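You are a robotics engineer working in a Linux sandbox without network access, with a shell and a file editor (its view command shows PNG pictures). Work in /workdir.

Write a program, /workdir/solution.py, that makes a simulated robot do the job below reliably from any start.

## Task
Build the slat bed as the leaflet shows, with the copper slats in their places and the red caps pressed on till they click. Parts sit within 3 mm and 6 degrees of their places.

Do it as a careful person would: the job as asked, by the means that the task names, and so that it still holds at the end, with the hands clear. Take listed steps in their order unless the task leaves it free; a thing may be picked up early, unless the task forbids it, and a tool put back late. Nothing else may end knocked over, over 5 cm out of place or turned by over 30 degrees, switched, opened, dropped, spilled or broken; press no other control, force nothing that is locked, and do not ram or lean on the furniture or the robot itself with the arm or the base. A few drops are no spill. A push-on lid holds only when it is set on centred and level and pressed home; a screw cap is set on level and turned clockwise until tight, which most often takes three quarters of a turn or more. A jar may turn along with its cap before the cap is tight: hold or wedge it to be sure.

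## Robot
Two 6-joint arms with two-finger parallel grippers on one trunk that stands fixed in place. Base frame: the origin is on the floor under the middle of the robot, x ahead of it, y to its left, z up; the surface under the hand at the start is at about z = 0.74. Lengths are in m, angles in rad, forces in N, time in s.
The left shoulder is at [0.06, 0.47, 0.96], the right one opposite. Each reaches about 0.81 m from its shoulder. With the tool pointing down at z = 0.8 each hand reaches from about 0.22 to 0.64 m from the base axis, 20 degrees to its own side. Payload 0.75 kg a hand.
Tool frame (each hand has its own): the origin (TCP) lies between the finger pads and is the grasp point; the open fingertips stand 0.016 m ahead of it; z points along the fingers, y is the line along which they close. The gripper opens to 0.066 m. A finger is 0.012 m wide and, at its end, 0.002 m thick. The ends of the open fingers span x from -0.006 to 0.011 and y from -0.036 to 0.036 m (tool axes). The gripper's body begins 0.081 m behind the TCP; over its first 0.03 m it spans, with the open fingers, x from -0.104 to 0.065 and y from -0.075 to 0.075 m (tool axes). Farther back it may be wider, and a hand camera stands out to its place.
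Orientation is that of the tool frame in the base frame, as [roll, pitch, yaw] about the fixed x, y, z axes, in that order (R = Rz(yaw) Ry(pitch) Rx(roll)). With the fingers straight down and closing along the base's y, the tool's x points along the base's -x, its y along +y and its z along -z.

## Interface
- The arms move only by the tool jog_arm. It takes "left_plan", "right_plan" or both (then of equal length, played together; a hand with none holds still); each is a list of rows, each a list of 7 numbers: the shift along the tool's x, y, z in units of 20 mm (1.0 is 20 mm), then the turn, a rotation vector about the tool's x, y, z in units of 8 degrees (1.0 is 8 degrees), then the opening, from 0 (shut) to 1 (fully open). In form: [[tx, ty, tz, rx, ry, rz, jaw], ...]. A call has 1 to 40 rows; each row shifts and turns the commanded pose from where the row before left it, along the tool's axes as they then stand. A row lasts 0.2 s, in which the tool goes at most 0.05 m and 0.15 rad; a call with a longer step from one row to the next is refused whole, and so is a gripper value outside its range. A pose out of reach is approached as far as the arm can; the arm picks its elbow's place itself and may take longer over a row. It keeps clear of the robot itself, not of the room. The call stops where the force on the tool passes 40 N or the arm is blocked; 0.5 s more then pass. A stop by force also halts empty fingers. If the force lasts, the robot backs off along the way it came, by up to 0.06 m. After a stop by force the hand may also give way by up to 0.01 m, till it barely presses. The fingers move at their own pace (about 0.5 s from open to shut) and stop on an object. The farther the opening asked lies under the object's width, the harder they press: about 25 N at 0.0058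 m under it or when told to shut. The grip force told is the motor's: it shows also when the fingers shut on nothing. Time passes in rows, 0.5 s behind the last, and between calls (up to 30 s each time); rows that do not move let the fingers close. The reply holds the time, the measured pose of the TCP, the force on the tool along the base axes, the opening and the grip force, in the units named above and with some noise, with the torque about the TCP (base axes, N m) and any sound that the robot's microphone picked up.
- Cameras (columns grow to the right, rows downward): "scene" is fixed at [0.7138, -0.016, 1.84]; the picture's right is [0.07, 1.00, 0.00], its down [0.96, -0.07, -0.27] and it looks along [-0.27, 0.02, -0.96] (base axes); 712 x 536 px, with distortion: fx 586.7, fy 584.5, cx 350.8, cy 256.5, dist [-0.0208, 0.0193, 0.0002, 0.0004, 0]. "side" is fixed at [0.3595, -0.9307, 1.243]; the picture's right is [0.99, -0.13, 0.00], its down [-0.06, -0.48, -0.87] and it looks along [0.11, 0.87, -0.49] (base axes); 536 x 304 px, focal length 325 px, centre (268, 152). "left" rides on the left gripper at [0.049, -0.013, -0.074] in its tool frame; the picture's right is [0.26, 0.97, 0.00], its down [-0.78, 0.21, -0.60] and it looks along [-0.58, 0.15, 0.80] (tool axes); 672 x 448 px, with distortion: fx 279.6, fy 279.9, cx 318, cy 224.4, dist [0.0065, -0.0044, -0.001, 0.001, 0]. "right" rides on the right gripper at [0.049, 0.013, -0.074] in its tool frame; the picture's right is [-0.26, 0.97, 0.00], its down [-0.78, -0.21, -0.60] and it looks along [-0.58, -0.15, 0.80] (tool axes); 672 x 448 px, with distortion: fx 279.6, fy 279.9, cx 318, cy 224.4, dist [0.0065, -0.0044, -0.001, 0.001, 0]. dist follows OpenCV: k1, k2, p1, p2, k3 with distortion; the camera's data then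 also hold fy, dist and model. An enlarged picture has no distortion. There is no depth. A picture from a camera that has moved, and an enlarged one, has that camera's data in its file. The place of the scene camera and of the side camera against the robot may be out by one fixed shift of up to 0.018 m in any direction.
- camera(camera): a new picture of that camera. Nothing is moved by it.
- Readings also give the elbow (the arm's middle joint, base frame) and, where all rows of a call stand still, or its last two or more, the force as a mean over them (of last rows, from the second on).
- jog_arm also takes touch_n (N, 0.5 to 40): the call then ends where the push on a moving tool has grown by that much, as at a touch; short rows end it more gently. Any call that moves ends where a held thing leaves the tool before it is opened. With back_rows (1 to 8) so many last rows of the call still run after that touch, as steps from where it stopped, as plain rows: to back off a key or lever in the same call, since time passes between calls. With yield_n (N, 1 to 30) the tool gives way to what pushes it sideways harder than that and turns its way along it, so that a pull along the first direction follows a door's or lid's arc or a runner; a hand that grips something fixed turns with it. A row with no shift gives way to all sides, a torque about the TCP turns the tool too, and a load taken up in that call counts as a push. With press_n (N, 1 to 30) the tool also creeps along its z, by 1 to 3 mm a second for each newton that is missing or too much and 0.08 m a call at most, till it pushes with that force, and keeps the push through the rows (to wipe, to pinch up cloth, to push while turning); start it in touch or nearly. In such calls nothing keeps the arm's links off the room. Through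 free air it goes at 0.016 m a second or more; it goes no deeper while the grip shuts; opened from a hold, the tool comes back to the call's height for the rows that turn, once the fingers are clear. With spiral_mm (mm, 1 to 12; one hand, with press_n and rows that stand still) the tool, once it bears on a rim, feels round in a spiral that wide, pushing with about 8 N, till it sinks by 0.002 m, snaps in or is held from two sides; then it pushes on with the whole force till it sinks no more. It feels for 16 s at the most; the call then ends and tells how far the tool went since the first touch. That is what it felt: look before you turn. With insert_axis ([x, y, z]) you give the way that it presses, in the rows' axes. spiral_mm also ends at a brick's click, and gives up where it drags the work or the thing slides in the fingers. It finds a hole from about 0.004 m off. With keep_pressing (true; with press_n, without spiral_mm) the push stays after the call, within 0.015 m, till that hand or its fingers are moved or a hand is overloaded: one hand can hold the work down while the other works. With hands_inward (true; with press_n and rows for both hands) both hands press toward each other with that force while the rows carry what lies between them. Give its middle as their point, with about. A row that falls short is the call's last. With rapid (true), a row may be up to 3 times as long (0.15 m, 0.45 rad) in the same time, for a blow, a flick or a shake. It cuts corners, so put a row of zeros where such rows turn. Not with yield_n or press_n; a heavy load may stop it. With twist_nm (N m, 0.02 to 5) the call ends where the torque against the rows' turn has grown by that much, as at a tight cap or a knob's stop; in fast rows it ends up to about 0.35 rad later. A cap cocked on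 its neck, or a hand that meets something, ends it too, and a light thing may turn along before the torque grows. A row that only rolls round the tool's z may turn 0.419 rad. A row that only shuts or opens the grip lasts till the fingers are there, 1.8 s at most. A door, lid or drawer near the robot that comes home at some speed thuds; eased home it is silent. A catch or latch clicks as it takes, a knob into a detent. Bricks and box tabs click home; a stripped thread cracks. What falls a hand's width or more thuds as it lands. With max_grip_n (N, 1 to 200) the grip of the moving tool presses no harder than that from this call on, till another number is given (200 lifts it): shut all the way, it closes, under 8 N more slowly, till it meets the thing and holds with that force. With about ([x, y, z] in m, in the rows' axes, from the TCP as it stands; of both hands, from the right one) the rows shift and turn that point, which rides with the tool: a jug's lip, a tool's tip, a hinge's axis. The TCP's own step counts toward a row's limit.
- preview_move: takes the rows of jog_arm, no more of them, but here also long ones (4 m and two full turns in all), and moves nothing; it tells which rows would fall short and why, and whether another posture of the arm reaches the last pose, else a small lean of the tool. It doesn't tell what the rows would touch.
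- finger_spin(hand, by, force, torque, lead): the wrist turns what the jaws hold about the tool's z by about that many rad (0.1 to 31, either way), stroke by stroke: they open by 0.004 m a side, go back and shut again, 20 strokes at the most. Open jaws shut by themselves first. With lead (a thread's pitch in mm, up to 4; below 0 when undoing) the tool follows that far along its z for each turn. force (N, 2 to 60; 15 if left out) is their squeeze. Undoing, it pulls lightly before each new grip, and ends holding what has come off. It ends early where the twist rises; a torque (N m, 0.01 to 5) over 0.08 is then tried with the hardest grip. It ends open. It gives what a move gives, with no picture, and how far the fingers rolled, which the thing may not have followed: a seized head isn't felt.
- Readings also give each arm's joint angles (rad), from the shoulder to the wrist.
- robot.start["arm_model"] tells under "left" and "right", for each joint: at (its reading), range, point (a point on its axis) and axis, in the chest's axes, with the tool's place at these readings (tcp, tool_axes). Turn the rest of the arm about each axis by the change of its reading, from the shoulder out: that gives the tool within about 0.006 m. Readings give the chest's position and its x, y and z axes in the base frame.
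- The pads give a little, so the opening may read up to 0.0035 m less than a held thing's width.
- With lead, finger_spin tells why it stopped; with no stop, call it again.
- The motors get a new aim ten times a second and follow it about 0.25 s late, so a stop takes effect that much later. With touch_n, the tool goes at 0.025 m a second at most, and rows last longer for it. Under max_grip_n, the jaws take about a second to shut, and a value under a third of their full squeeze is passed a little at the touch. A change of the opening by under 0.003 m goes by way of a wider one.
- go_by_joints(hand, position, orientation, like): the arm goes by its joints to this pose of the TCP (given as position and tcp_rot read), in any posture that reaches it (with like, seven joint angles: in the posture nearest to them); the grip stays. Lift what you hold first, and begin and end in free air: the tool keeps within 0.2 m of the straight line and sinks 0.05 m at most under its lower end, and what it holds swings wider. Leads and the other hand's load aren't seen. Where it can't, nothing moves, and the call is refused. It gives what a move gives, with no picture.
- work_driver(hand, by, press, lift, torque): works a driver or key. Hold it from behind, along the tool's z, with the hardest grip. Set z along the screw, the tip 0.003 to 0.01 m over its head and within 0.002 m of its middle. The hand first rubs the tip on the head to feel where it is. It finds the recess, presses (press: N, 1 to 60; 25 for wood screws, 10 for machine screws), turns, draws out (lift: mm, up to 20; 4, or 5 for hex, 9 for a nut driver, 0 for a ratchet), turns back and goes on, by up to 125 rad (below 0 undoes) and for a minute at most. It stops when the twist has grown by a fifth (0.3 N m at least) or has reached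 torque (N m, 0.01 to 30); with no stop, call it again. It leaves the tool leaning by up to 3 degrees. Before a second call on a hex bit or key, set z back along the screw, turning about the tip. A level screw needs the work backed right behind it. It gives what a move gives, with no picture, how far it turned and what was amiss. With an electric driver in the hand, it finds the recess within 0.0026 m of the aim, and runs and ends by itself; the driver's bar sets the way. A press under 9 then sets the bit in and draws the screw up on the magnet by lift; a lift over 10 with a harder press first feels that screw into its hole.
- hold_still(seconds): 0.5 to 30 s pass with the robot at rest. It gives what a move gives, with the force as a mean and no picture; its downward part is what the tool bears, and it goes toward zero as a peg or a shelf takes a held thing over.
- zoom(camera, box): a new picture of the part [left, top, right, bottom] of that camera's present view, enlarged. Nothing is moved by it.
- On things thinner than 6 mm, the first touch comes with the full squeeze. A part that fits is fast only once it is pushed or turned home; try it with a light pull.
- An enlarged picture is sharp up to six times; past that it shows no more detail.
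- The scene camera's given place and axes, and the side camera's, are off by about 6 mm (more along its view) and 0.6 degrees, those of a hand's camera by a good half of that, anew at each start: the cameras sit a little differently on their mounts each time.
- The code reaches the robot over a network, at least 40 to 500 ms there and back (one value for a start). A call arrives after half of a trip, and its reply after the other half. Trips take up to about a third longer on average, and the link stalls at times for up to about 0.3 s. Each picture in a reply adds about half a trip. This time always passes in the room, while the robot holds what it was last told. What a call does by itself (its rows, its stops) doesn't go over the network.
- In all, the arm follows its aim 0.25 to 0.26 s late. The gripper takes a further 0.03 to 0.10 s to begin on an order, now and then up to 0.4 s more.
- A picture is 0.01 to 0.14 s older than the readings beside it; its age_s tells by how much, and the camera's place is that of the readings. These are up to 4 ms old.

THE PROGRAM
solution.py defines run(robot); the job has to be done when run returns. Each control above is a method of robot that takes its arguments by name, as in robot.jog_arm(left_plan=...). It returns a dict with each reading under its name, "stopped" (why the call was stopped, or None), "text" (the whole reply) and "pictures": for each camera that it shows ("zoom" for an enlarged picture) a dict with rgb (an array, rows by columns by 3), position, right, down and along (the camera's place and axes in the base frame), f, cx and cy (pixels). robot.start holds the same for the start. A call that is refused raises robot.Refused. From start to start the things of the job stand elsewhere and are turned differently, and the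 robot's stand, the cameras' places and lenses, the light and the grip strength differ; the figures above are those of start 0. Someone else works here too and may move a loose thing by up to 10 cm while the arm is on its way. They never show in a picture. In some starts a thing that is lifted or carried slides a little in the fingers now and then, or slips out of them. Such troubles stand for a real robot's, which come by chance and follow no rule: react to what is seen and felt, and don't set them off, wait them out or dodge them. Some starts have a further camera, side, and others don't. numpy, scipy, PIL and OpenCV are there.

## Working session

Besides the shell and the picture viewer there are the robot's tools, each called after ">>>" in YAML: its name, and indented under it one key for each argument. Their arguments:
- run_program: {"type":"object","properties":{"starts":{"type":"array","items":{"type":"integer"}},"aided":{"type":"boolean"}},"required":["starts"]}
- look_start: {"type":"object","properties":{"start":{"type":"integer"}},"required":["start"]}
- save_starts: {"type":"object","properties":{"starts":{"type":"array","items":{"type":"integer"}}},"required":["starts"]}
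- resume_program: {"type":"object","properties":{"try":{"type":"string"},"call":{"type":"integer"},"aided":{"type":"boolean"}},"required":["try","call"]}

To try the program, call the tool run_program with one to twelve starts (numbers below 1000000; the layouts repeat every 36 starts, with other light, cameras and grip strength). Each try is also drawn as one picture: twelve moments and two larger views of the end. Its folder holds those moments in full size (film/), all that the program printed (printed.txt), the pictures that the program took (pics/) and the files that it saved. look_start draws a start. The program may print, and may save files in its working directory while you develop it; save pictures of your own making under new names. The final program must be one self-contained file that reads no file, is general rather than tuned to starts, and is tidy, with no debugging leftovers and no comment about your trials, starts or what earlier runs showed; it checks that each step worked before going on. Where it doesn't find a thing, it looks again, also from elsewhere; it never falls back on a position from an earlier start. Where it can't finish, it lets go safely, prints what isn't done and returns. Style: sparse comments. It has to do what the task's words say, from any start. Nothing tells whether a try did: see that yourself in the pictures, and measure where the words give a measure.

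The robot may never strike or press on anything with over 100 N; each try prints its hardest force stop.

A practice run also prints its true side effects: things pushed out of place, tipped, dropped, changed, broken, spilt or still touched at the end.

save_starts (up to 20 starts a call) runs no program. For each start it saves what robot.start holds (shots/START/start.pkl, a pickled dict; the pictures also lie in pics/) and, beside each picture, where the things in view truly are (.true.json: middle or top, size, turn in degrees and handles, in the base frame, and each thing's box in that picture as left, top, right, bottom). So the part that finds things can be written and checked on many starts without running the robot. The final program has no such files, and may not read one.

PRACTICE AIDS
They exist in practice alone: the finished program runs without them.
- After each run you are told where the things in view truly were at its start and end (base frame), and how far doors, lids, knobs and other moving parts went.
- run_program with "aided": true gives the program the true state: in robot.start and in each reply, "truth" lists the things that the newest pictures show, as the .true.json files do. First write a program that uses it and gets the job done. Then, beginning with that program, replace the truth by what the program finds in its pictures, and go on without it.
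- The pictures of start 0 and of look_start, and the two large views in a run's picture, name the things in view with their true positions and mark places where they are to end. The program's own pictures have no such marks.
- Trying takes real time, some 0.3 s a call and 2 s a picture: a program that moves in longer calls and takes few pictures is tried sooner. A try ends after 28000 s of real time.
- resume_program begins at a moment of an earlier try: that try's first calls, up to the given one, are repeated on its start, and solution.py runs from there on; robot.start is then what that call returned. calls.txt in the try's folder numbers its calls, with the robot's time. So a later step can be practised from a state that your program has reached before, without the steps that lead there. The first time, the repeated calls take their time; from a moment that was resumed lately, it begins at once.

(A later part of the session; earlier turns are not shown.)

```bash
cd /workdir; cat src/e_job.py
```

```text
# ---------------------------------------------------------------- the job

# seat: pose in the frame; entry: height over the seat at which the part begins to go in;
# depth: how far it is lowered from there to see whether it does
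Step = namedtuple("Step", "name kind seat entry depth")
Leg = namedtuple("Leg", "arm start end")


def seat(x, y, z, yaw=0.0):
    return flat(x * MM, y * MM, z * MM, yaw)


def leaflet():
    steel = [slot for slot in range(1, 11) if slot not in COPPER_SLOTS]
    slat_base, cap_base = FLOOR + NOTCH_FLOOR, BLOCK_TOP + FENCE_BASE
    steps = [Step("pan", PAN, seat(0, 0, FLOOR), 0, 0)]
    steps += [Step("comb", COMB, seat(0, y, FLOOR), (BLOCK_TOP - FLOOR) * MM, 0.015) for y in (COMB_Y, -COMB_Y)]
    steps += [Step(name, SLAT, seat(NOTCHES[slot - 1], 0, slat_base, np.pi / 2), (COMB_TOP - NOTCH_FLOOR) * MM, 0.012)
              for name, slots in (("copper slat", COPPER_SLOTS), ("steel slat", steel)) for slot in slots]
    steps += [Step("fence", FENCE, seat(0, y, BLOCK_TOP), (PIN_TOP - BLOCK_TOP) * MM, 0.009) for y in (PIN_Y, -PIN_Y)]
    steps += [Step("cap", CAP, seat(x, y, cap_base), (PIN_TOP - cap_base) * MM, 0.007)
              for x in (PIN_X, -PIN_X) for y in (PIN_Y, -PIN_Y)]
    return steps


ROUGH = spread((5, 5, 0.3), (0.1, 0.1, 1.5))
IN_HOLDER = spread((1.2, 0.5, 0.3), (0.5, 0.1, 0.25))
IN_PADS = spread((1.2, 0.25, 1.2), (0.4, 1.0, 0.25))
SLIP = spread((1.5, 0.05, 1.5), (0.1, 1.5, 0.05))


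class Job(Cell):
    def __init__(self, robot):
        super().__init__(robot)
        self.todo = leaflet()
        self.frame = self.tray = self.rack = None
        self.edge = None

    # ------------------------------------------------------------ finding things

    def add(self, name, shape, T, sigma, kind=None, parent=None):
        self.things.append(Thing(name, shape, Node(self.world, T, sigma, parent), kind))
        return self.things[-1]

    def parts(self, name):
        return [t for t in self.things if t.name.endswith(name)]

    def grounded(self, T):
        """The pose set down on the floor of a tray or on the table."""
        on_tray = any((abs(carry(inv(t.T), T[:3, 3]))[:2] < t.shape.high[:2]).all() for t in (self.tray, self.rack) if t)
        return flat(T[0, 3], T[1, 3], TABLE + TRAY_FLOOR * MM * on_tray, yaw_of(T))

    def contents(self, holder):
        return [t for t in self.things if t.node.parent is holder.node]

    def locate(self, thing, view):
        """Tries the likely places of a thing in an overview, each with an enlarged picture."""
        group = [thing] + self.contents(thing)
        twins = [t for t in self.parts(thing.name) if t is not thing and t.T[2, 3] > TABLE - 0.01]
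        old = thing.node.nominal
        for T in sorted(candidates(view, thing.name), key=lambda T: np.linalg.norm(T[:2, 3] - old[:2, 3]) > 0.15):
            if any(distance_to(*t.body, raised(T, 0.008)[None, :3, 3], 0.02) < 0.012 for t in twins):
                continue
            if thing.kind:
                T = self.grounded(T)
                if T[0, 3] < self.edge or gap([(thing.shape, raised(T, 0.002))], self.bounds + [self.rack.body]) <= 0:
                    continue
            if thing is self.tray and (self.frame.T[:3, 3] - T[:3, 3]) @ T[:3, 1] < 0 \
                    or thing is not self.tray and old[:3, 0] @ T[:3, 0] < 0:
                T = T @ flat(0, 0, 0, np.pi)
            thing.node.reset(T, ROUGH * (1, 1, 1, 1, 1, thing.kind is not CAP))
            self.follow_scene(thing)
            if self.match(self.shoot(focus=self.around(thing, 0.03)), group):
                return True
        thing.node.reset(old, ROUGH)
        return False

    def follow_scene(self, thing):
        """A place read off the scene picture shares that camera's error."""
        eye, at = self.scene.T[:3, 3], thing.T[:3, 3]
        S = self.scene.sensitivity()
        shift = S[:3] + np.cross(S[3:].T, at).T
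        shift -= np.outer((at - eye) / (at - eye)[2], shift[2])
        G = np.eye(len(self.world.x))
        G[thing.node.slots] += np.linalg.solve(thing.node.axes(), np.vstack([shift, np.zeros((2, len(G))), S[5]])
                                               - np.outer(np.r_[np.cross((0, 0, 1), at), 0, 0, 0], S[5]))
        self.world.cov = G @ self.world.cov @ G.T

    def find(self, *things):
        self.park()
        missing = list(things)
        for _ in range(3):
            view = self.shoot()
            missing = [thing for thing in missing if not self.locate(thing, view)]
            if not missing:
                return
        raise Trouble(f"cannot find the {missing[0].name}")

    def survey(self):
        away = flat(0, 0, 0)
        for arm in self.arms:
            self.jump(arm, arm.rest)
        self.adrift = False
        self.edge = Chart(self.shoot(), 0).table_edge()
        self.frame = self.add("frame", FRAME, away, ROUGH)
        self.tray = self.add("tray", TRAY, away, ROUGH)
        self.rack = self.add("rack", RACK, away, ROUGH)
        for y in TRAY_COMBS:
            self.add("comb", COMB.shape, seat(0, y, HOLDER_FLOOR), IN_HOLDER, COMB, self.tray.node)
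        for y in NOTCHES:
            self.add("slat", SLAT.shape, seat(0, y, HOLDER_FLOOR), IN_HOLDER, SLAT, self.rack.node)
        self.find(self.frame, self.tray, self.rack)
        far = max(t.box()[:, 0].max() for t in (self.frame, self.tray, self.rack))
        self.bounds = [(BACKDROP, flat(far + 0.04, 0, TABLE))]
        self.tell_slats()
        self.find(*(self.add(kind.name, kind.shape, away, ROUGH, kind) for kind in [PAN] + [FENCE] * 2 + [CAP] * 4))

    def tell_slats(self):
        view = self.shoot(focus=self.around(self.rack))
        top = np.linspace((-0.055, 0, 0.039), (0.055, 0, 0.039), 40)

        def redness(slat):
            colour = view.colour(carry(slat.T, top))
            return np.median(colour[:, 0] - colour[:, 2])

        for rank, slat in enumerate(sorted(self.parts("slat"), key=redness, reverse=True)):
            slat.name = "copper slat" if rank < len(COPPER_SLOTS) else "steel slat"

    def calibrate(self, arm):
        """Looks at known things from the postures in which the arm is least known."""
        supply = min((self.tray, self.rack), key=lambda t: np.linalg.norm(t.T[:3, 3] - arm.shoulder))
        middle = (self.frame.T[:3, 3] + supply.T[:3, 3]) / 2
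        options = [(q, target) for target in (self.frame.T[:3, 3], middle)
                   for q in arm.viewpoints(target + (0, 0, 0.03), (0.24, 0.33), (35, 55, 80), (-60, -30, 0, 30, 60))
                   if gap(arm.bodies(q), self.bounds) > 0.015]

        def ignorance(option):
            now, arm.joints.q = arm.q, option[0]
            value = doubt(arm.tool, self.frame.node, carry(arm.T, [(0.15, 0, 0), (0, 0.15, 0), (-0.15, 0, 0)]))
            arm.joints.q = now
            return value

        seen = 0
        for _ in range(9):
            first = min(options, key=lambda o: strain(o[0]) + abs(o[0][3:]).max() / 3 + (o[1] is middle))
            q, _ = choice = max(options, key=ignorance) if seen else first
            options = [o for o in options if o is not choice]
            self.travel(arm, q)
            context = [supply] + self.contents(supply) + self.parts("fence") if seen else []
            seen += self.match(self.shoot(arm), [self.frame] + context)
            if seen == 5:
                return
        raise Trouble(f"the {arm.side} camera does not make out the frame")

    # ------------------------------------------------------------ planning

    def has_room(self, kind, hold, extra, obstacles):
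        hand = gripper(hold.tool, (kind.thickness + extra) * MM)
        return lowest(hand) > TABLE + 1.5 * MM and gap(hand[1:], obstacles, 0.008) >= 0.008 \
            and gap(hand[:1], obstacles, 0.0015) >= 0.0015

    def route(self, part, goal):
        """The legs that take a part to a pose: one, or two with a handover in the air."""
        kind, obstacles = part.kind, self.bodies(part) + self.bounds
        starts = {arm: holds(arm, kind, part.T) for arm in self.arms}
        ends = {arm: holds(arm, kind, goal) for arm in self.arms}
        verdicts = {}

        def free(first, last):
            for hold, extra in ((first, kind.wide), (last, kind.slack)):
                if id(hold) not in verdicts:
                    verdicts[id(hold)] = self.has_room(kind, hold, extra, obstacles)
                if not verdicts[id(hold)]:
                    return False
            return True

        options = [(a.cost + b.cost + 0.08 * abs(a.q - b.q).max(), arm, a, arm, b)
                   for arm in self.arms for a in starts[arm] for b in ends[arm] if a.grip == b.grip]
        if kind is not CAP:
            options += [(a.cost + b.cost + 2.5, arm, a, self.other(arm), b)
                        for arm in self.arms for a in starts[arm] for b in ends[self.other(arm)]]
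        for _, giver, first, taker, last in sorted(options, key=lambda o: o[0]):
            if giver is taker:
                if free(first, last):
                    return [Leg(giver, first, last)]
                continue
            for turn in (0, 1):
                if grips_agree(kind, first.grip, last.grip, turn) and free(first, last):
                    meeting = self.meeting(kind, giver, first, taker, last, turn)
                    if meeting:
                        return [Leg(giver, first, meeting[0]), Leg(taker, meeting[1], last)]
        return None

    def meeting(self, kind, giver, first, taker, last, turn):
        options = []
        for x, y, yaw in itertools.product((0.32, 0.39), (-0.08, 0, 0.08), np.radians(range(0, 360, 30))):
            pair = []
            for arm, hold, k in ((giver, first, 0), (taker, last, turn)):
                at = flat(x, y, CRUISE + 0.01, yaw + np.pi * k)
                tool = at @ grips(kind)[hold.grip][0]
                q = arm.solve(tool, 0.08)
                if q is None or arm.solve(backed(tool, 0.09), 0.02) is None:
                    break
                pair.append(Hold(strain(q) + 0.1 * abs(q - hold.q).max(), hold.grip, at, tool, q))
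            else:
                options.append(pair)
        for a, b in sorted(options, key=lambda pair: pair[0].cost + pair[1].cost)[:6]:
            if a.cost + b.cost < 2 and gap(giver.bodies(a.q, 0.02, False), taker.bodies(b.q, 0.03, False), 0.015) >= 0.015:
                return a, b
        return None

    def free_spots(self, keep_clear=()):
        """Places on the table or the trays where a cap can stand with room for the fingers."""
        ring = np.array(circle(0, 0, 0.003, 0.028, 12) + circle(0, 0, 0.003, 0.014, 6))
        outer = np.array(circle(0, 0, 0.03, 0.04, 16))
        span = np.vstack([self.tray.box(), self.rack.box()])
        bodies = self.bodies() + self.bounds + list(keep_clear)
        for x in np.arange(self.edge + 0.03, span[:, 0].max(), 0.02):
            for y in np.arange(span[:, 1].min(), span[:, 1].max(), 0.02):
                T = self.grounded(flat(x, y, TABLE))
                points = carry(T, np.vstack([ring, outer]))
                if all(distance_to(*body, points, 0.002) >= 0.002 for body in bodies):
                    yield T

    # ------------------------------------------------------------ taking and putting

    def neighbours(self, part):
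        holder = next((t for t in self.things if t.node is part.node.parent), None)
        if holder is None:
            return []
        near = [t for t in self.contents(holder) if t is not part and gap([t.body], [part.body], 0.04) < 0.04]
        return [holder] + near

    def poise(self, arm, thing, grip):
        """Looks at a thing from above the grip."""
        self.travel(arm, arm.need(arm.lookout(thing.T @ grip)), opening=FULL_OPENING)
        if thing.node.parent is not self.other(arm).pads:
            thing.node.loosen(spread((1, 0.5, 0.2) if thing.node.parent else (1.5, 1.5, 0.2), (0.1, 0.1, 0.3)))
        if not self.match(self.shoot(arm), [thing] + self.neighbours(thing)):
            raise Trouble(f"the {thing.name} is not where it was")

    def grasp(self, arm, thing, kind, grip):
        tool = thing.T @ grip
        depth = (thing.shape.high[2] - kind.tip * MM + 0.005) / -tool[2, 2]
        self.move(arm, arm.line(backed(tool, depth), tool), (kind.thickness + kind.wide) * MM)
        level, upright = arm.miss(tool, [PAD])
        if level > 5 * MM or upright > 5 * MM:
            raise Trouble(f"the fingers do not get down to the {thing.name}")
        self.move(arm, [], 0)
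        if not -3.5 < arm.opening / MM - kind.thickness < 2.5 or arm.opening < 0.8 * MM:
            raise Trouble(f"the fingers missed the {thing.name}")

    def take(self, arm, part, tool):
        grip = inv(part.T) @ tool
        self.poise(arm, part, grip)
        self.grasp(arm, part, part.kind, grip)
        slide = untwist(inv(part.T @ grip) @ arm.T) * (1, 0, 1, 0, 1, 0)
        arm.pads.reset(pose(PAD), IN_PADS, arm.tool)
        part.node.reset(inv(grip @ twist(slide) @ pose(PAD)), spread(0, 0), arm.pads)
        part.seat = None
        giver = self.other(arm)
        arm.held = part
        if giver.held is part:
            giver.held = None
            self.move(giver, [], (part.kind.thickness + part.kind.wide) * MM)
            self.move(giver, giver.line(backed(giver.T, 0.08)))
        return grip

    def release(self, arm, anchor):
        part, arm.held = arm.held, None
        part.node.reset(inv(anchor.T) @ part.T, spread(1.5, (1, 0.7, 0.7)), None if anchor is self.table else anchor)
        self.move(arm, [], (part.kind.thickness + part.kind.slack) * MM)

    def watch(self, watcher, part, normal):
        """Posts the free hand where its camera has a good side view of a part."""
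        worker = self.other(watcher)
        busy, marks = worker.bodies(), carry(part.T, part.shape.skin[::max(1, len(part.shape.skin) // 40)])
        target, solid = marks.mean(0), worker.bodies(loaded=False) + self.bodies(part)

        def merit(q):
            own = watcher.bodies(q, FULL_OPENING)
            camera = own[0][1] @ watcher.camera.local
            local, sight = carry(inv(camera), marks), target - camera[:3, 3]
            seen = (abs(local[:, :2]) < local[:, 2:] * (1.0, 0.7)).all(1) & ~hidden(camera[:3, 3], marks, solid + own[:1])
            distance = np.linalg.norm(sight)
            return seen.mean() * (0.3 + abs(sight @ normal) / distance) / np.sqrt(distance)

        options = watcher.viewpoints(target, (0.27, 0.35, 0.45), (18, 28, 40), (-75, -50, -25, 0, 25, 50))
        ranked = sorted([(merit(q) - 0.3 * strain(q), q) for q in options] + [(1.35 * merit(watcher.q), None)],
                        key=lambda o: -o[0])
        for _, q in ranked:
            if q is None:
                return self.move(watcher, [], FULL_OPENING) if watcher.asked < FULL_OPENING else None
            if gap(watcher.bodies(q, FULL_OPENING), busy + self.bounds, 0.04) >= 0.04 \
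                    and not self.crowded(watcher, watcher.swing(watcher.q, q)):
                return self.travel(watcher, q, opening=FULL_OPENING)

    def inspect(self, arm, part):
        """Measures a part against the frame, with as many cameras as it takes."""
        context = [self.frame] + [t for t in self.contents(self.frame) if t.kind in (COMB, FENCE) and t is not part]
        focus, seen = self.around(part, 0.045 if part.kind is CAP else 0.025), 0
        for camera, box in ((self.other(arm), focus), (arm, None), (None, focus)):
            seen += self.match(self.shoot(camera, box), [part] + context)
            if seen > 1 and doubt(part.node, self.frame.node, part.box()) < 0.45 * MM:
                break
        if not seen:
            raise Trouble(f"lost sight of the {part.name}")

    def offsets(self, part, goal):
        """How far the lower corners of a part lie from a pose in the frame: along, across and over it."""
        ends = part.shape.box[::2] * (1, part.kind is PAN, 0)
        return carry(inv(goal) @ inv(self.frame.T) @ part.T, ends) - ends

    def insert(self, arm, step, goal):
        part = arm.held

        def tool_at(height):
            return self.frame.T @ raised(goal, height) @ inv(part.T) @ arm.T

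        hover = step.entry + 0.014
        over = tool_at(max(hover, CRUISE - (self.frame.T @ goal)[2, 3]))
        self.travel(arm, arm.need(over), [tool_at(hover)])
        self.watch(self.other(arm), part, part.T[:3, 1])
        engaged = max(0, step.entry - step.depth)
        for _ in range(6):
            arm.pads.loosen(SLIP)
            self.inspect(arm, part)
            self.move(arm, arm.line(tool_at(step.entry + 0.004), tool_at(engaged)))
            arm.pads.loosen(SLIP / 2)
            self.inspect(arm, part)
            offsets = self.offsets(part, goal)
            if offsets[:, 2].max() < engaged + max(0.002, step.depth / 2) \
                    and abs(offsets[:, :2]).max() < (3 if step.entry else 1.3) * MM:
                break
            self.move(arm, arm.line(raised(arm.T, 0.01), tool_at(hover)))
        else:
            raise Trouble(f"the {part.name} does not go in")
        if step.entry:
            self.move(arm, arm.line(raised(arm.T, -offsets[:, 2].mean() - 1.5 * MM)))
        self.release(arm, self.frame.node)

    def set_down(self, arm, T):
        part = arm.held
        tool = T @ inv(part.T) @ arm.T
        self.travel(arm, arm.need(raised(tool, CRUISE - T[2, 3])), [raised(tool, 0.01), raised(tool, -2 * MM)])
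        self.release(arm, self.table)
        part.node.reset(self.grounded(part.T), ROUGH / 2)

    def move_cap(self, cap, spots):
        for T in spots[:25]:
            legs = self.route(cap, T)
            if legs:
                arm, start, end = legs[0]
                grip = self.take(arm, cap, start.tool)
                return self.set_down(arm, end.tool @ inv(grip))
        raise Trouble("no place to stand a cap")

    def press(self, cap):
        """Pushes a cap down with the shut fingertips until it clicks."""
        top = raised(cap.T, CAP_TOP * MM)
        options = []
        for arm, heading, lean in itertools.product(self.arms, range(0, 360, 30), (0, 10, 20, 30, 40)):
            R = pointing(np.radians(heading), np.radians(lean))
            tool = pose(top[:3, 3] - R @ (0.009 if lean else 0.0035, 0, 0.0165), R)
            q = arm.solve(tool, 0.03)
            if q is not None and arm.solve(raised(tool, -0.04)) is not None:
                options.append((strain(q) + (lean / 30) ** 2 + 0.3 * abs(q - arm.q).max(), arm, tool))
        arm, tool = next(((arm, tool) for _, arm, tool in sorted(options, key=lambda o: o[0])
                          if gap(gripper(tool, 0), self.bodies(cap) + self.bounds, 0.005) >= 0.005), (None, None))
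        if arm is None:
            raise Trouble("a cap is out of reach")
        self.travel(arm, arm.need(raised(tool, 0.04)), opening=0)
        self.move(arm, arm.line(raised(tool, 0.004)))
        clicked, at = False, arm.T
        for depth in (0.012, 0.022, 0.032, 0.04):
            self.move(arm, arm.line(raised(tool, -depth), start=at))
            at, clicked = raised(tool, -depth), "click" in self.heard
            if clicked:
                break
        self.move(arm, arm.line(tool, raised(tool, 0.02), start=at))
        return clicked

    def fit(self, step):
        goal = self.frame.T @ step.seat
        loose = sorted((t for t in self.parts(step.name) if t.seat is None),
                       key=lambda t: np.linalg.norm(t.T[:3, 3] - goal[:3, 3]))
        part, legs = next(((t, legs) for t in loose if (legs := self.route(t, goal))), (loose[0], None))
        if legs is None and step.kind is CAP:
            taker = min(self.arms, key=lambda a: np.linalg.norm(a.shoulder - goal[:3, 3]))
            self.move_cap(part, sorted(self.free_spots(), key=lambda T: max(
                np.linalg.norm(arm.shoulder - T[:3, 3]) for arm in (taker, self.other(taker)))))
            legs = self.route(part, goal)
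        if legs is None:
            raise Trouble(f"no way to take the {part.name} to its place")
        self.current = part
        end = inv(self.frame.T) @ legs[-1].end.tool
        grip = self.take(legs[0].arm, part, legs[0].start.tool)
        if len(legs) > 1:
            self.travel(legs[0].arm, legs[0].end.q)
            legs[0].arm.pads.loosen(SLIP)
            grip = self.take(legs[1].arm, part, part.T @ grip @ inv(legs[0].end.tool) @ legs[1].start.tool)
        arm, goal = legs[-1].arm, end @ inv(grip)
        self.insert(arm, step, goal)
        self.move(arm, self.rise(arm))
        if step.kind is CAP:
            print("cap before", self.offsets(part, goal)[0] * 1e3)
            self.inspect(arm, part)
            print("cap seen", self.offsets(part, goal)[0] * 1e3)
            if not self.press(part):
                print("no click")
            part.node.loosen(spread((0.5, 0.5, 3), (1, 1, 0)))
        else:
            self.move(arm, [], FULL_OPENING)
        self.inspect(arm, part)
        if abs(self.offsets(part, goal)).max() > 2.5 * MM and step.kind is not CAP:
            raise Trouble(f"the {part.name} does not sit right")
        part.seat = goal

    # ------------------------------------------------------------ the frame

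    def reach_cost(self, centres, yaws, reach):
        """How awkward the remaining steps are with the frame at each of these places."""
        lengthwise = np.c_[np.cos(yaws), np.sin(yaws)]
        crosswise = lengthwise[:, ::-1] * (-1, 1)
        total = 0
        for step in self.todo:
            supply = np.mean([t.T[:3, 3] for t in self.parts(step.name) if t.seat is None], axis=0)
            home = min(self.arms, key=lambda a: np.linalg.norm(a.shoulder - supply))
            spot = centres + step.seat[0, 3] * lengthwise + step.seat[1, 3] * crosswise
            axis = crosswise if step.kind is SLAT else lengthwise
            costs = []
            for arm in self.arms:
                way = spot - arm.shoulder[:2]
                distance = np.linalg.norm(way, axis=1)
                along = distance if step.kind is CAP else abs((way * axis).sum(1))
                spare = reach ** 2 - distance ** 2 + along ** 2
                stretch = np.maximum(0, along - np.sqrt(np.maximum(spare, 0))) / (0.125 if step.kind in (CAP, PAN) else 0.16)
                costs.append(np.where((spare < 0) | (stretch > 1), 30 + 100 * distance, stretch ** 2) + 0.35 * (arm is not home))
            total = total + np.minimum(*costs)
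        return total

    def frame_goal(self):
        """The place for the frame that best trades reach against the way there."""
        here = self.frame.T
        moves = corners(np.arange(-0.2, 0.021, 0.01), np.arange(-0.08, 0.081, 0.01), np.radians(range(-30, 31, 10)))
        moves[abs(moves) < 1e-9] = 0
        centres, yaws = here[:2, 3] + moves[:, :2], yaw_of(here) + moves[:, 2]
        fixed = [t for t in self.things if t.kind is not CAP and self.frame.node not in t.node.lineage()]
        points = np.vstack([carry(t.T, t.shape.skin[::3])[:, :2] for t in fixed])
        points = points[np.linalg.norm(points - here[:2, 3], axis=1) < 0.4]

        def room(move):
            local = (points - here[:2, 3] - move[:2]) @ rot_z(yaw_of(here) + move[2])[:2, :2]
            return (abs(local) - FRAME.high[:2]).max(1).min()

        near_side = centres[:, 0] - np.c_[abs(np.cos(yaws)), abs(np.sin(yaws))] @ FRAME.high[:2]
        cost = self.reach_cost(centres, yaws, 0.585) + 1.5 * moves.any(1) + 10 * np.linalg.norm(moves[:, :2], axis=1) \
            + 5 * abs(moves[:, 2]) + 30 * np.maximum(0, self.edge - near_side) + 100 * (centres[:, 0] < self.edge + 0.06)
        needed = min(0.015, room(np.zeros(3)) - 2 * MM)
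        best = next(i for i in np.argsort(cost) if all(room(moves[i] * share) >= needed for share in (1, 0.66, 0.33)))
        return flat(*centres[best], TABLE, yaws[best]) if moves[best].any() else None

    def sliding_grips(self, goal):
        """Grips on the frame's walls, for both hands if they can, that pull it straight to the goal."""
        here, obstacles = self.frame.T, self.bodies(self.frame, *self.contents(self.frame)) + self.bounds
        pull = (goal - here)[:3, 3] + (-1e-3, 0, 0)
        pull /= np.linalg.norm(pull)
        options = {arm: [] for arm in self.arms}
        for arm, (kind, yaw) in itertools.product(self.arms, ((LONG_WALL, 0), (END_WALL, np.pi / 2))):
            for hold in holds(arm, kind, here @ flat(0, 0, 0, yaw)):
                last = goal @ inv(here) @ hold.tool
                q = arm.solve(last, 0.06)
                above = arm.solve(arm.lookout(hold.tool))
                if q is not None and above is not None and hold.tool[:3, 3] @ pull > here[:3, 3] @ pull - 0.05 \
                        and self.has_room(kind, hold, kind.wide, self.bodies() + self.bounds) \
                        and gap(gripper(last, 0.03), obstacles, 0.008) >= 0.008:
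                    lever = hold.tool[:3, 3] - here[:3, 3]
                    options[arm].append((0.5 * (hold.cost + strain(q)) - 5 * lever @ pull, np.cross(pull, lever)[2],
                                         arm, kind, hold, (above, hold.q, q)))
        teams = [(a[0] + b[0] + ((a[1] + b[1]) / 0.07) ** 2 + (0.15 / (abs(a[1] - b[1]) + 0.02)) ** 2, (a, b))
                 for a, b in itertools.product(*options.values())]
        teams += [(a[0] + (a[1] / 0.03) ** 2 + 12, (a,)) for arm in self.arms for a in options[arm]]
        for _, team in sorted(teams, key=lambda t: t[0]):
            if len(team) == 1 or all(gap(self.arms[0].bodies(a, 0.04), self.arms[1].bodies(b, 0.04)) >= 0.02
                                     for a, b in itertools.product(team[0][-1], team[1][-1])):
                return [(arm, kind, hold.tool) for _, _, arm, kind, hold, _ in team]
        raise Trouble("the frame is out of reach")

    def slide(self, goal):
        team = self.sliding_grips(goal)
        hands = [arm for arm, _, _ in team]
        start = self.frame.T
        goal = inv(start) @ goal
        for arm, _, tool in team:
            self.poise(arm, self.frame, inv(start) @ tool)
            arm.busy = True
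        for arm, kind, tool in team:
            self.grasp(arm, self.frame, kind, inv(start) @ tool)
        goal, targets = self.frame.T @ goal, {arm: arm.T for arm in hands}
        for _ in range(14):
            here = self.frame.T
            left = untwist(inv(here) @ goal)
            size = max(np.linalg.norm(left[:3]), abs(left[5]) * 0.2)
            if size < 0.006 or any(arm.miss(targets[arm], [PAD])[0] > 0.035 for arm in hands):
                break
            shift = here @ twist(left * min(1, 0.025 / size)) @ inv(here)
            before = np.mean([arm.T[:3, 3] for arm in hands], axis=0)
            self.send({arm: arm.lead([arm.need(between(targets[arm], shift @ targets[arm], share)) for share in eased(5)])
                       for arm in hands})
            targets = {arm: shift @ T for arm, T in targets.items()}
            moved = np.mean([arm.T[:3, 3] for arm in hands], axis=0) - before
            self.frame.node.reset(flat(*(here[:2, 3] + moved[:2]), TABLE, yaw_of(here)), ROUGH)
            self.follow_scene(self.frame)
            if not self.match(self.shoot(focus=self.around(self.frame)), [self.frame]):
                break
        self.send({arm: list(np.linspace(arm.aim, arm.q - trail(arm.q).mean(0), 4)[1:]) for arm in hands})
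        for arm, kind, _ in team:
            self.move(arm, [], (kind.thickness + kind.wide) * MM)
        for arm in hands:
            self.move(arm, self.rise(arm))
            arm.busy = False
        self.frame.node.loosen(ROUGH / 3)
        for camera in [None] + hands:
            self.match(self.shoot(camera, None if camera else self.around(self.frame)), [self.frame])

    def place_frame(self):
        """Slides the frame to where every place in it can be reached, if it is not there."""
        for _ in range(3):
            goal = self.frame_goal()
            if goal is None:
                return
            swept = [(SWEEP, between(self.frame.T, goal, share)) for share in (0, 0.5, 1, 1.1)]
            for cap in self.parts("cap"):
                if cap.seat is None and gap([cap.body], swept) < 0.02:
                    self.move_cap(cap, sorted(self.free_spots(swept), key=lambda T: np.linalg.norm((T - cap.T)[:3, 3])))
            self.slide(goal)

    # ------------------------------------------------------------ the whole

    def build(self):
        if self.frame is None:
            self.survey()
            for arm in self.arms:
                self.calibrate(arm)
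        if len(self.todo) == 19:
            self.place_frame()
        while self.todo:
            self.fit(self.todo[0])
            self.todo.pop(0)
        self.park()


def run(robot):
    job = Job(robot)
    job.build()
```

```bash
cd /workdir; cat dev/wrap.py; cat dev/lg.sh; cat dev/build.sh; ls dev runs | head -120
```

```text
import os
os.environ['OMP_NUM_THREADS']=os.environ['OPENBLAS_NUM_THREADS']='1'
import sys,time,pickle,glob,traceback,functools,importlib.util,shutil
import numpy as np, cv2
np.set_printoptions(suppress=True,linewidth=220,precision=1)
shutil.copy('/workdir/dev/core.py','core_used.py') if os.path.basename(os.getcwd())!='workdir' else None
sys.path.insert(0,'/workdir/dev')
import core
from core import *
LOG=None; N=[0]; NOW=[0.0]; FITS=[0]; DEPTH=[0]
def log(*a):
    if a[0]=='  err': print(*a,end='',file=LOG,flush=True)
    else: print(f'\n[{N[0]:4d}]'+' '*DEPTH[0],*a,end='',file=LOG,flush=True)
def fmt(T): return '(%.1f %.1f %.1f | %.1f t%.1f)'%(*(T[:3,3]*1e3),np.degrees(yaw_of(T)),np.degrees(np.arccos(np.clip(abs(T[2,2]),0,1))))
GLOB={k:v for k,v in vars(core).items() if isinstance(v,(Shape,Kind))}
GLOB.update({k+'.shape':v.shape for k,v in list(GLOB.items()) if isinstance(v,Kind) and v.shape is not FRAME})
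IDS={id(v):k for k,v in GLOB.items()}
class P(pickle.Pickler):
    def persistent_id(s,o):
        if isinstance(o,Spy): return 'robot'
        if isinstance(o,np.ndarray) and o.dtype==np.uint8 and o.ndim==3: return ('img',)+o.shape
        return IDS.get(id(o))
class U(pickle.Unpickler):
    robot=None
    def persistent_load(s,k):
        if isinstance(k,tuple): return np.zeros(k[1:],'u1')
        return s.robot if k=='robot' else GLOB[k]
def dump(o,f):
    with open(f,'wb') as h: P(h).dump(o)
def load(f,robot=None):
    u=U(open(f,'rb')); u.robot=robot; return u.load()
class Spy:
    def __init__(s,r): s.r=r; s.start=r.start; s.Refused=r.Refused; s.f=open('calls.pkl','wb'); s.job=None; s.last=r.start
    def __getattr__(s,name):
        def call(**k):
            try: r=getattr(s.r,name)(**k)
            except s.Refused as e:
                N[0]+=1; log('REFUSED',name,e); raise
            N[0]+=1; NOW[0]=r.get('time',NOW[0]); s.last=r
            slim={a:b for a,b in r.items() if a!='pictures'}
            aims={a.side:a.aim.copy() for a in s.job.arms} if s.job else None
            pickle.dump((N[0],name,k,slim,aims),s.f); s.f.flush()
            if name not in('camera','zoom'):
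                sides=[h for h in('left','right') if h+'_plan' in k or k.get('hand')==h]
                t=r['text']; snd=t[t.lower().find('sound'):][:80].replace('\n',' ') if 'sound' in t.lower() else ''
                log('.',name[:3],*[f"{h[0]} n{len(k.get(h+'_plan',[]))} F{np.array(r[h+'_force'])} o{r[h+'_opening']*1e3:.1f}" for h in sides],r['stopped'] or '',snd)
            return r
        return call
def overlay(fit,name,tag=''):
    v=fit.view; im=np.ascontiguousarray(v.rgb[...,::-1]); s=2 if BIG else 1
    if s>1: im=cv2.resize(im,None,fx=s,fy=s,interpolation=cv2.INTER_CUBIC)
    keep=fit.world.x.copy()
    for z,col in((np.zeros_like(fit.z),(255,0,255)),(fit.z,(0,255,0))):
        fit.world.x=fit.origin+fit.gain@z
        for k,(thing,pts,*_) in enumerate(getattr(fit,'sets',[])):
            if col[0] and k: continue
            for u in v.pixel(carry(thing.T,pts)):
                if abs(u).max()<5000: cv2.circle(im,tuple(np.round(((u+.5)*s-.5)*16).astype(int).tolist()),10,col if k==0 else (255,255,0),-1,cv2.LINE_AA,4)
    fit.world.x=keep
    cv2.putText(im,tag,(4,im.shape[0]-6),0,.45,(0,255,255),1,cv2.LINE_AA)
    cv2.imwrite(name,im,[1,88])
BIG=False; GOAL={}; MOVES=[]
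def patch():
    oi=Fit.__init__
    def init(s,view,things,*a,**k):
        job=SPY[0].job; FITS[0]+=1; tag=f'f/{N[0]:04d}_{FITS[0]:03d}'
        if SAVE: 
            rgb,lg,maps=view.rgb,view.log,view.maps; view.log=None; view.maps={}
            dump((job,view,things,cv2.imencode('.png',rgb)[1].tobytes()),tag+'.pkl'); view.log,view.maps=lg,maps
        t0=time.time(); before=things[0].T; oi(s,view,things,*a,**k)
        keep=s.world.x.copy(); s.world.x=s.origin+s.gain@s.z; after=things[0].T; s.world.x=keep
        cam=next((a.side for a in job.arms if view.node.parent is a.camera),'scene')
        txt=f'{cam} f{view.f:.0f} '+' '.join(f'{t.name[:2] if i else t.name}:{s.share[t]:.2f}/{s.count[t]}' for i,t in enumerate(things[:6]))+f' z2={s.z@s.z:.0f}'
        log('fit',tag[2:],txt,'d',(after-before)[:3,3]*1e3,fmt(after),'%.1fs'%(time.time()-t0)); overlay(s,tag+'.jpg',txt)
    Fit.__init__=init
    def trace(cls,name,show=None,ck=False):
        f=getattr(cls,name,None)
        if f is None: return
        @functools.wraps(f)
        def g(s,*a,**k):
            SPY[0].job=s
            if ck: dump(s,f'ck_{NOW[0]:.2f}.pkl'); log('CK',f'{NOW[0]:.2f}')
            log(name,*[getattr(x,'side',None) or getattr(x,'name',None) or (fmt(x) if getattr(x,'shape',0)==(4,4) else '') for x in a]); DEPTH[0]+=1
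            try:
                r=f(s,*a,**k)
                if show: log('->',name,show(s,r,*a))
                return r
            except Trouble as e:
                if not hasattr(e,'told'): e.told=1; log('TROUBLE',e); print(f'[{N[0]}] T:',str(e)[:90])
                raise
            finally: DEPTH[0]-=1
        setattr(cls,name,g)
    for n in 'survey calibrate poise take release watch insert set_down move_cap press slide grasp find locate recover'.split(): trace(Job,n)
    trace(Job,'place_frame',ck=True); trace(Job,'fit',ck=True)
    trace(Job,'frame_goal',lambda s,r:r is not None and fmt(s.frame.T)+fmt(r))
    trace(Job,'route',lambda s,r,*a:r and [(l.arm.side,l.start.grip,'%.1f %.1f'%(l.start.cost,l.end.cost)) for l in r])
    trace(Job,'inspect',lambda s,r,arm,p,*a:fmt(inv(s.frame.T)@p.T)+' doubt %.2f'%(1e3*doubt(p.node,s.frame.node,p.box())))
    om=Arm.miss
    def miss(s,T,marks):
        r=om(s,T,marks); log('miss',(carry(s.T,marks)-carry(T,marks)).mean(0)*1e3,np.array(r)*1e3); return r
    Arm.miss=miss
    ol=Arm.lead
    def lead(s,postures):
        if len(postures): GOAL[s.side]=(postures[-1],s.q,s.held.name if s.held else '',sys._getframe(2).f_code.co_name)
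        return ol(s,postures)
    Arm.lead=lead
    osend=Cell.send
    def send(s,aims,*a,**k):
        osend(s,aims,*a,**k)
        for arm in aims:
            g=GOAL.pop(arm.side,None)
            if g:
                MOVES.append((N[0],arm.side,*g,arm.q,arm.aim)); log('  err',(links(arm.q)[2]-links(g[0])[2])[:3,3]*1e3)
    Cell.send=send
SPY=[None]; SAVE=True
def run(robot,main=None):
    global LOG
    LOG=open('log.txt','w'); os.makedirs('f',exist_ok=True); patch(); spy=SPY[0]=Spy(robot); t0=time.time()
    try:
        if robot.start.get('time',0)>0:
            f=sorted(glob.glob(f"/workdir/runs/*/ck_{robot.start['time']:.2f}.pkl"))[-1]; log('resume',f)
            job=load(f,spy); NOW[0]=robot.start['time']; spy.job=job
            N[0]=int([l for l in open(os.path.dirname(f)+'/log.txt') if f"CK {NOW[0]:.2f}" in l][0][1:5])
        else: job=Job(spy); spy.job=job
        (main or Job.build)(job)
    except Exception as e:
        log(traceback.format_exc()); print('EXC',repr(e)[:200],traceback.extract_tb(e.__traceback__)[-1][1:3])
    job=spy.job
    if job:
        dump(job,'end.pkl'); pickle.dump(MOVES,open('moves.pkl','wb'))
        for t in job.things: log('end',t.name,fmt(t.T),fmt(inv(job.frame.T)@t.T) if t.seat is not None else '')
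        print('calls',N[0],'sim %.0fs'%NOW[0],'real %.0fs'%(time.time()-t0),'todo',len(job.todo))
#!/bin/sh
# lg.sh run from to : log lines of calls from..to
awk -v a=$2 -v b=$3 '/Traceback/{exit} /^\[/{n=substr($0,2,4)+0; if(n>=a&&n<=b) print}' /workdir/runs/$1/log.txt | grep -v "${4:-^$}" | sed 's/  */ /g' | cut -c1-180
#!/bin/sh
cd /workdir; cat src/[a-z]_*.py > dev/core.py
dev:
__pycache__
an1.py
band.py
build.sh
cal0.pkl
cal1.pkl
calls.py
core.py
ctl.py
edges.pkl
geo.py
kin.py
lay.py
lg.sh
lib0.py
mont.py
plot.py
rect.py
shapefit.py
t.py
t10.py
t11.py
t12.py
t13.py
t14.py
t2.py
t20.py
t21.py
t22.py
t23.py
t3.py
t4.py
t5.py
t6.py
t7.py
t8.py
t9.py
vis.py
wrap.py
x1.py

runs:
003_start14
004_start0
005_start0
006_start0
007_start0
008_start0
009_start0
010_start0
010_start14
010_start7
011_start0
011_start14
011_start7
012_start0
013_start0
014_start0
015_start0
015_start3
016_start0
017_start0
017_start3
018_start0
018_start3
019_start0
019_start3
019_start7
020_start0
020_start28
020_start3
020_start7
```

View /workdir/start0/pics/000_scene.png

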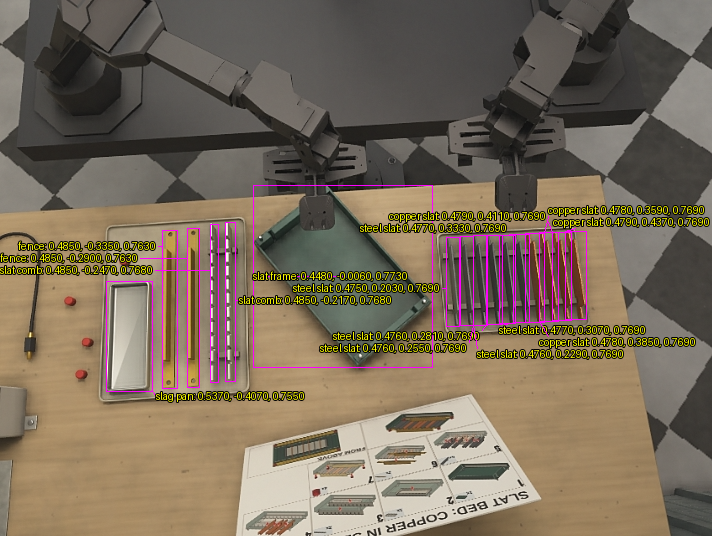

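```bash
cd /workdir; sh dev/lg.sh 020_start28 60 150 '^\[.*\] *\. ' | head -150
```

```text
[ 60] fit 0060_033 right f280 pan:0.88/111 fr:0.77/87 z2=2 d [-0. -0. -0.2] (463.5 -150.6 747.8 | 91.1 t0.1) 0.1s
[ 60] -> inspect (1.1 -1.8 7.6 | 0.3 t0.1) doubt 0.28
[ 61] inspect right pan
[ 62] fit 0062_034 left f1055 pan:0.65/245 fr:0.71/308 z2=1 d [0.1 0.3 0.5] (462.1 -152.4 762.2 | 90.7 t0.2) 0.2s
[ 63] fit 0063_035 right f280 pan:0.86/110 fr:0.74/100 z2=5 d [-0.1 -0. -0.3] (462.8 -151.0 762.1 | 90.7 t0.1) 0.1s
[ 63] -> inspect (0.8 -1.1 21.9 | -0.1 t0.1) doubt 0.28
[ 64] inspect right pan
[ 65] fit 0065_036 left f1071 pan:0.68/242 fr:0.71/328 z2=1 d [-0. -0.2 -0.1] (462.2 -152.1 747.3 | 90.7 t0.2) 0.2s
[ 66] fit 0066_037 right f280 pan:0.86/111 fr:0.77/83 z2=3 d [ 0.1 -0.1 -0.3] (463.2 -151.2 747.1 | 90.7 t0.1) 0.1s
[ 66] -> inspect (0.6 -1.5 7.0 | -0.1 t0.1) doubt 0.27
[ 67] inspect right pan
[ 68] fit 0068_038 left f1056 pan:0.67/245 fr:0.71/310 z2=1 d [0. 0. 0.3] (462.2 -151.9 761.0 | 90.6 t0.3) 0.1s
[ 69] fit 0069_039 right f280 pan:0.86/111 fr:0.77/101 z2=4 d [-0.3 0.1 -0.1] (462.8 -150.6 760.9 | 90.7 t0.1) 0.1s
[ 69] -> inspect (1.1 -1.0 20.7 | -0.2 t0.1) doubt 0.27
[ 70] inspect right pan
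[ 71] fit 0071_040 left f1071 pan:0.67/242 fr:0.71/324 z2=1 d [0.1 0.3 0. ] (461.1 -151.4 747.2 | 90.8 t0.0) 0.1s
[ 72] fit 0072_041 right f280 pan:0.89/110 fr:0.74/84 z2=1 d [ 0.1 -0.1 -0.2] (462.2 -150.1 747.0 | 90.8 t0.0) 0.1s
[ 72] -> inspect (1.7 -0.4 6.8 | -0.0 t0.0) doubt 0.27
[ 73] inspect right pan
[ 74] fit 0074_042 left f1054 pan:0.65/245 fr:0.71/308 z2=1 d [0.1 0.1 0.5] (460.9 -151.5 761.9 | 90.9 t0.1) 0.1s
[ 75] fit 0075_043 right f280 pan:0.86/110 fr:0.80/100 z2=6 d [-0.1 -0. -0.3] (461.9 -150.3 761.8 | 90.8 t0.2) 0.1s
[ 75] -> inspect (1.5 -0.1 21.7 | 0.0 t0.2) doubt 0.27
[ 76] inspect right pan
[ 77] fit 0077_044 left f1071 pan:0.67/242 fr:0.71/324 z2=1 d [ 0.1 -0.2 0. ] (461.6 -151.8 747.3 | 90.7 t0.1) 0.1s
[ 78] fit 0078_045 right f280 pan:0.86/111 fr:0.77/83 z2=2 d [-0. -0. -0.2] (462.8 -150.7 747.0 | 90.8 t0.1) 0.1s
[ 78] -> inspect (1.0 -1.0 6.8 | -0.1 t0.1) doubt 0.26
[ 78] release right 
[ 81] inspect right pan
[ 82] fit 0082_046 left f1073 pan:0.77/312 fr:0.74/459 z2=2 d [-1. -1.2 0.1] (461.8 -152.0 747.0 | 90.8 t0.1) 0.1s
[ 83] fit 0083_047 right f280 pan:0.72/229 fr:0.83/331 z2=1 d [ 0.2 -0. -0.1] (462.0 -152.0 746.9 | 90.7 t0.1) 0.0s
[ 83] -> inspect (-0.3 -0.2 6.8 | -0.1 t0.1) doubt 0.27
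[ 83] CK 139.20
[ 83] fit comb
[ 83] route comb (407.8 -152.5 747.1 | 90.8 t0.0)
[ 83] -> route [('right', 23, '0.0 0.0')]
[ 83] take right comb (466.2 -367.7 781.8 | -168.1 t0.2)
[ 83] poise right comb (3.0 0.0 32.5 | 180.0 t0.0)
[ 85] fit 0085_048 right f280 comb:0.66/191 tr:0.72/166 co:0.67/204 z2=3 d [-0.2 -0.1 -0.1] (463.2 -368.4 749.3 | 11.9 t0.3) 0.1s
[ 85] grasp right comb comb (3.0 0.0 32.5 | 180.0 t0.0)
[ 86] miss [1.5 0.1 1.6] [1.5 1.6]
[ 87] insert right comb (-0.0 54.0 6.9 | -0.0 t0.0)
[ 88] watch left comb 
[ 88] inspect right comb
[ 89] fit 0089_049 left f760 comb:0.73/350 fr:0.75/362 z2=1 d [-0.1 1.1 0.5] (408.8 -150.8 804.4 | 90.7 t0.1) 0.1s
[ 90] fit 0090_050 right f280 comb:0.68/110 fr:0.92/155 z2=5 d [-0.1 -0.2 -0.1] (409.5 -149.8 804.0 | 90.7 t0.2) 0.1s
[ 91] fit 0091_051 scene f2109 comb:0.76/179 fr:0.71/484 z2=16 d [-0.4 -0.8 0.1] (409.1 -150.5 804.1 | 90.8 t0.1) 0.0s
[ 91] -> inspect (2.2 52.4 64.0 | -0.1 t0.1) doubt 0.20
[ 92] inspect right comb
[ 93] fit 0093_052 left f783 comb:0.73/339 fr:0.76/369 z2=21 d [ 0. 2.2 -0. ] (407.7 -150.6 776.4 | 90.8 t3.5) 0.1s
[ 94] fit 0094_053 right f280 comb:0.76/110 fr:0.90/121 z2=4 d [-0.1 -0.2 -0.1] (408.3 -149.5 776.1 | 90.7 t3.5) 0.0s
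[ 94] -> inspect (3.2 53.2 36.0 | -0.1 t3.5) doubt 0.29
[ 95] inspect right comb
[ 96] fit 0096_054 left f760 comb:0.75/353 fr:0.75/364 z2=0 d [-0. 0.4 0.6] (407.5 -151.8 804.4 | 90.9 t0.5) 0.1s
[ 97] fit 0097_055 right f280 comb:0.64/111 fr:0.92/152 z2=1 d [ 0.1 -0.2 -0.2] (408.5 -150.9 804.4 | 90.8 t0.5) 0.0s
[ 97] -> inspect (1.9 53.0 64.3 | -0.1 t0.5) doubt 0.35
[ 98] inspect right comb
[ 99] fit 0099_056 left f782 comb:0.74/337 fr:0.78/371 z2=22 d [-0. 1.3 -0. ] (407.3 -150.8 776.1 | 90.9 t3.6) 0.1s
[ 100] fit 0100_057 right f280 comb:0.79/105 fr:0.90/120 z2=3 d [-0.4 0.1 0. ] (408.1 -150.0 776.1 | 90.9 t3.5) 0.0s
[ 100] -> inspect (2.8 53.4 36.0 | 0.0 t3.5) doubt 0.32
[ 101] inspect right comb
[ 102] fit 0102_058 left f760 comb:0.75/353 fr:0.73/361 z2=1 d [0.1 0.6 0.3] (407.7 -152.6 804.9 | 91.0 t0.6) 0.1s
[ 103] fit 0103_059 right f280 comb:0.74/105 fr:0.92/149 z2=2 d [-0. -0.2 -0.1] (409.2 -151.5 804.9 | 91.0 t0.7) 0.0s
[ 103] -> inspect (1.2 52.2 64.8 | 0.1 t0.6) doubt 0.35
[ 104] inspect right comb
[ 105] fit 0105_060 left f780 comb:0.75/335 fr:0.77/373 z2=22 d [-0. 1.1 -0.3] (407.4 -150.4 776.1 | 90.8 t3.7) 0.1s
[ 106] fit 0106_061 right f280 comb:0.82/105 fr:0.89/118 z2=1 d [-0.1 0. -0. ] (408.1 -149.6 775.9 | 90.8 t3.6) 0.0s
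[ 106] -> inspect (3.1 53.4 35.8 | -0.0 t3.6) doubt 0.32
[ 107] inspect right comb
[ 108] fit 0108_062 left f760 comb:0.76/351 fr:0.75/362 z2=0 d [0. 0.5 0.5] (408.8 -152.3 806.4 | 90.8 t0.6) 0.1s
[ 109] fit 0109_063 right f280 comb:0.79/105 fr:0.92/145 z2=3 d [ 0.2 -0.3 -0.3] (409.9 -151.5 806.6 | 90.8 t0.6) 0.0s
[ 109] -> inspect (1.3 51.6 66.5 | -0.1 t0.5) doubt 0.36
[ 110] inspect right comb
[ 111] fit 0111_064 left f782 comb:0.74/334 fr:0.77/369 z2=24 d [ 0. 1.3 -0.2] (407.5 -150.3 775.4 | 90.8 t4.0) 0.1s
[ 112] fit 0112_065 right f280 comb:0.82/104 fr:0.89/114 z2=2 d [-0.2 -0. 0. ] (408.1 -149.7 775.4 | 90.9 t3.9) 0.0s
[ 112] -> inspect (3.1 53.3 35.3 | 0.0 t3.9) doubt 0.33
[ 113] inspect right comb
[ 114] fit 0114_066 left f762 comb:0.77/351 fr:0.76/371 z2=0 d [-0.2 0.4 0.2] (407.7 -152.6 802.7 | 90.8 t0.4) 0.1s
[ 115] fit 0115_067 right f280 comb:0.69/104 fr:0.91/140 z2=2 d [ 0.3 -0.3 -0.2] (408.7 -151.7 802.6 | 90.7 t0.4) 0.0s
[ 115] -> inspect (1.1 52.8 62.5 | -0.1 t0.3) doubt 0.36
[ 116] inspect right comb
[ 117] fit 0117_068 left f781 comb:0.74/333 fr:0.78/367 z2=23 d [-0. 1.5 0. ] (407.4 -149.7 775.8 | 90.9 t4.1) 0.1s
[ 118] fit 0118_069 right f280 comb:0.82/110 fr:0.88/114 z2=4 d [-0.4 0.1 0.2] (408.1 -148.9 775.6 | 90.8 t4.1) 0.0s
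[ 118] -> inspect (3.8 53.4 35.5 | -0.0 t4.1) doubt 0.33
[ 119] inspect right comb
[ 120] fit 0120_070 left f762 comb:0.77/350 fr:0.77/380 z2=0 d [-0.1 0.1 0.3] (408.1 -152.3 803.3 | 90.8 t0.5) 0.1s
[ 121] fit 0121_071 right f280 comb:0.81/109 fr:0.91/136 z2=1 d [ 0.1 -0.1 -0.1] (409.2 -151.7 803.3 | 90.7 t0.5) 0.0s
[ 121] -> inspect (1.0 52.3 63.2 | -0.1 t0.5) doubt 0.36
[ 122] inspect right comb
[ 123] fit 0123_072 left f780 comb:0.30/338 fr:0.76/358 z2=1 d [ 0. 0.1 -0.2] (408.4 -151.1 776.4 | 90.3 t1.4) 0.1s
[ 124] fit 0124_073 right f280 comb:0.67/107 fr:0.90/113 z2=16 d [-0.2 0.1 -1.1] (409.4 -150.5 775.3 | 90.2 t3.0) 0.1s
[ 125] fit 0125_074 scene f2166 comb:0.76/141 fr:0.78/479 z2=15 d [-0.1 0.9 0.4] (409.4 -149.6 775.7 | 90.5 t4.9) 0.0s
[ 125] -> inspect (3.1 52.1 35.6 | -0.4 t4.8) doubt 0.31
[ 126] TROUBLE the comb does not go in
```

```bash
cd /workdir; ls runs/020_start28 | head -30; ls runs/020_start28/pics | head -20; cat dev/calls.py; cat runs/020_start28/pics/$(ls runs/020_start28/pics | grep right | grep json | head -3 | tail -1)
```

```text
calls.pkl
calls.txt
ck_139.20.pkl
ck_80.50.pkl
core_used.py
end.pkl
f
film
film.png
log.txt
moves.pkl
pics
printed.txt
solution.py
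000_left.json
000_left.png
000_right.json
000_right.png
000_scene.json
000_scene.png
000_side.json
000_side.png
004_scene.json
004_scene.png
005_scene.json
005_scene.png
006_zoom.json
006_zoom.png
007_zoom.json
007_zoom.png
008_zoom.json
008_zoom.png
009_zoom.json
009_zoom.png
import sys,pickle,numpy as np
np.set_printoptions(suppress=True,linewidth=220,precision=1)
def calls(run):
    f=open(f'{run}/calls.pkl','rb'); out=[]
    while True:
        try: out.append(pickle.load(f))
        except EOFError: return out
SG={'left':np.array([-1,1,1,-1,1,-1]),'right':np.ones(6)}
def Q(r,h): return np.delete(r[h+'_joint angles'],2)*SG[h]
if __name__=='__main__':
    run=sys.argv[1]; a,b=int(sys.argv[2]),int(sys.argv[3]); last={}
    for n,name,k,r,aims in calls(run):
        for h in('left','right'):
            if h+'_plan' in k or k.get('hand')==h:
                q=Q(r,h)
                if a<=n<=b: print(n,h[0],len(k.get(h+'_plan',[])),'q',(q*1e3).round().astype(int),'e',(q-aims[h])*1e3,'da',(aims[h]-last.get(h,aims[h]))*1e3)
                last[h]=aims[h]
{"position": [0.2075, -0.053, 0.9592], "right": [0.483, 0.8472, 0.2215], "down": [0.4116, -0.4428, 0.7965], "along": [0.7729, -0.2936, -0.5625], "f": 279.6, "cx": 318.0, "cy": 224.4, "fy": 279.9, "dist": [0.0065, -0.0044, -0.001, 0.001, 0], "model": "radial", "age_s": 0.04}
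```

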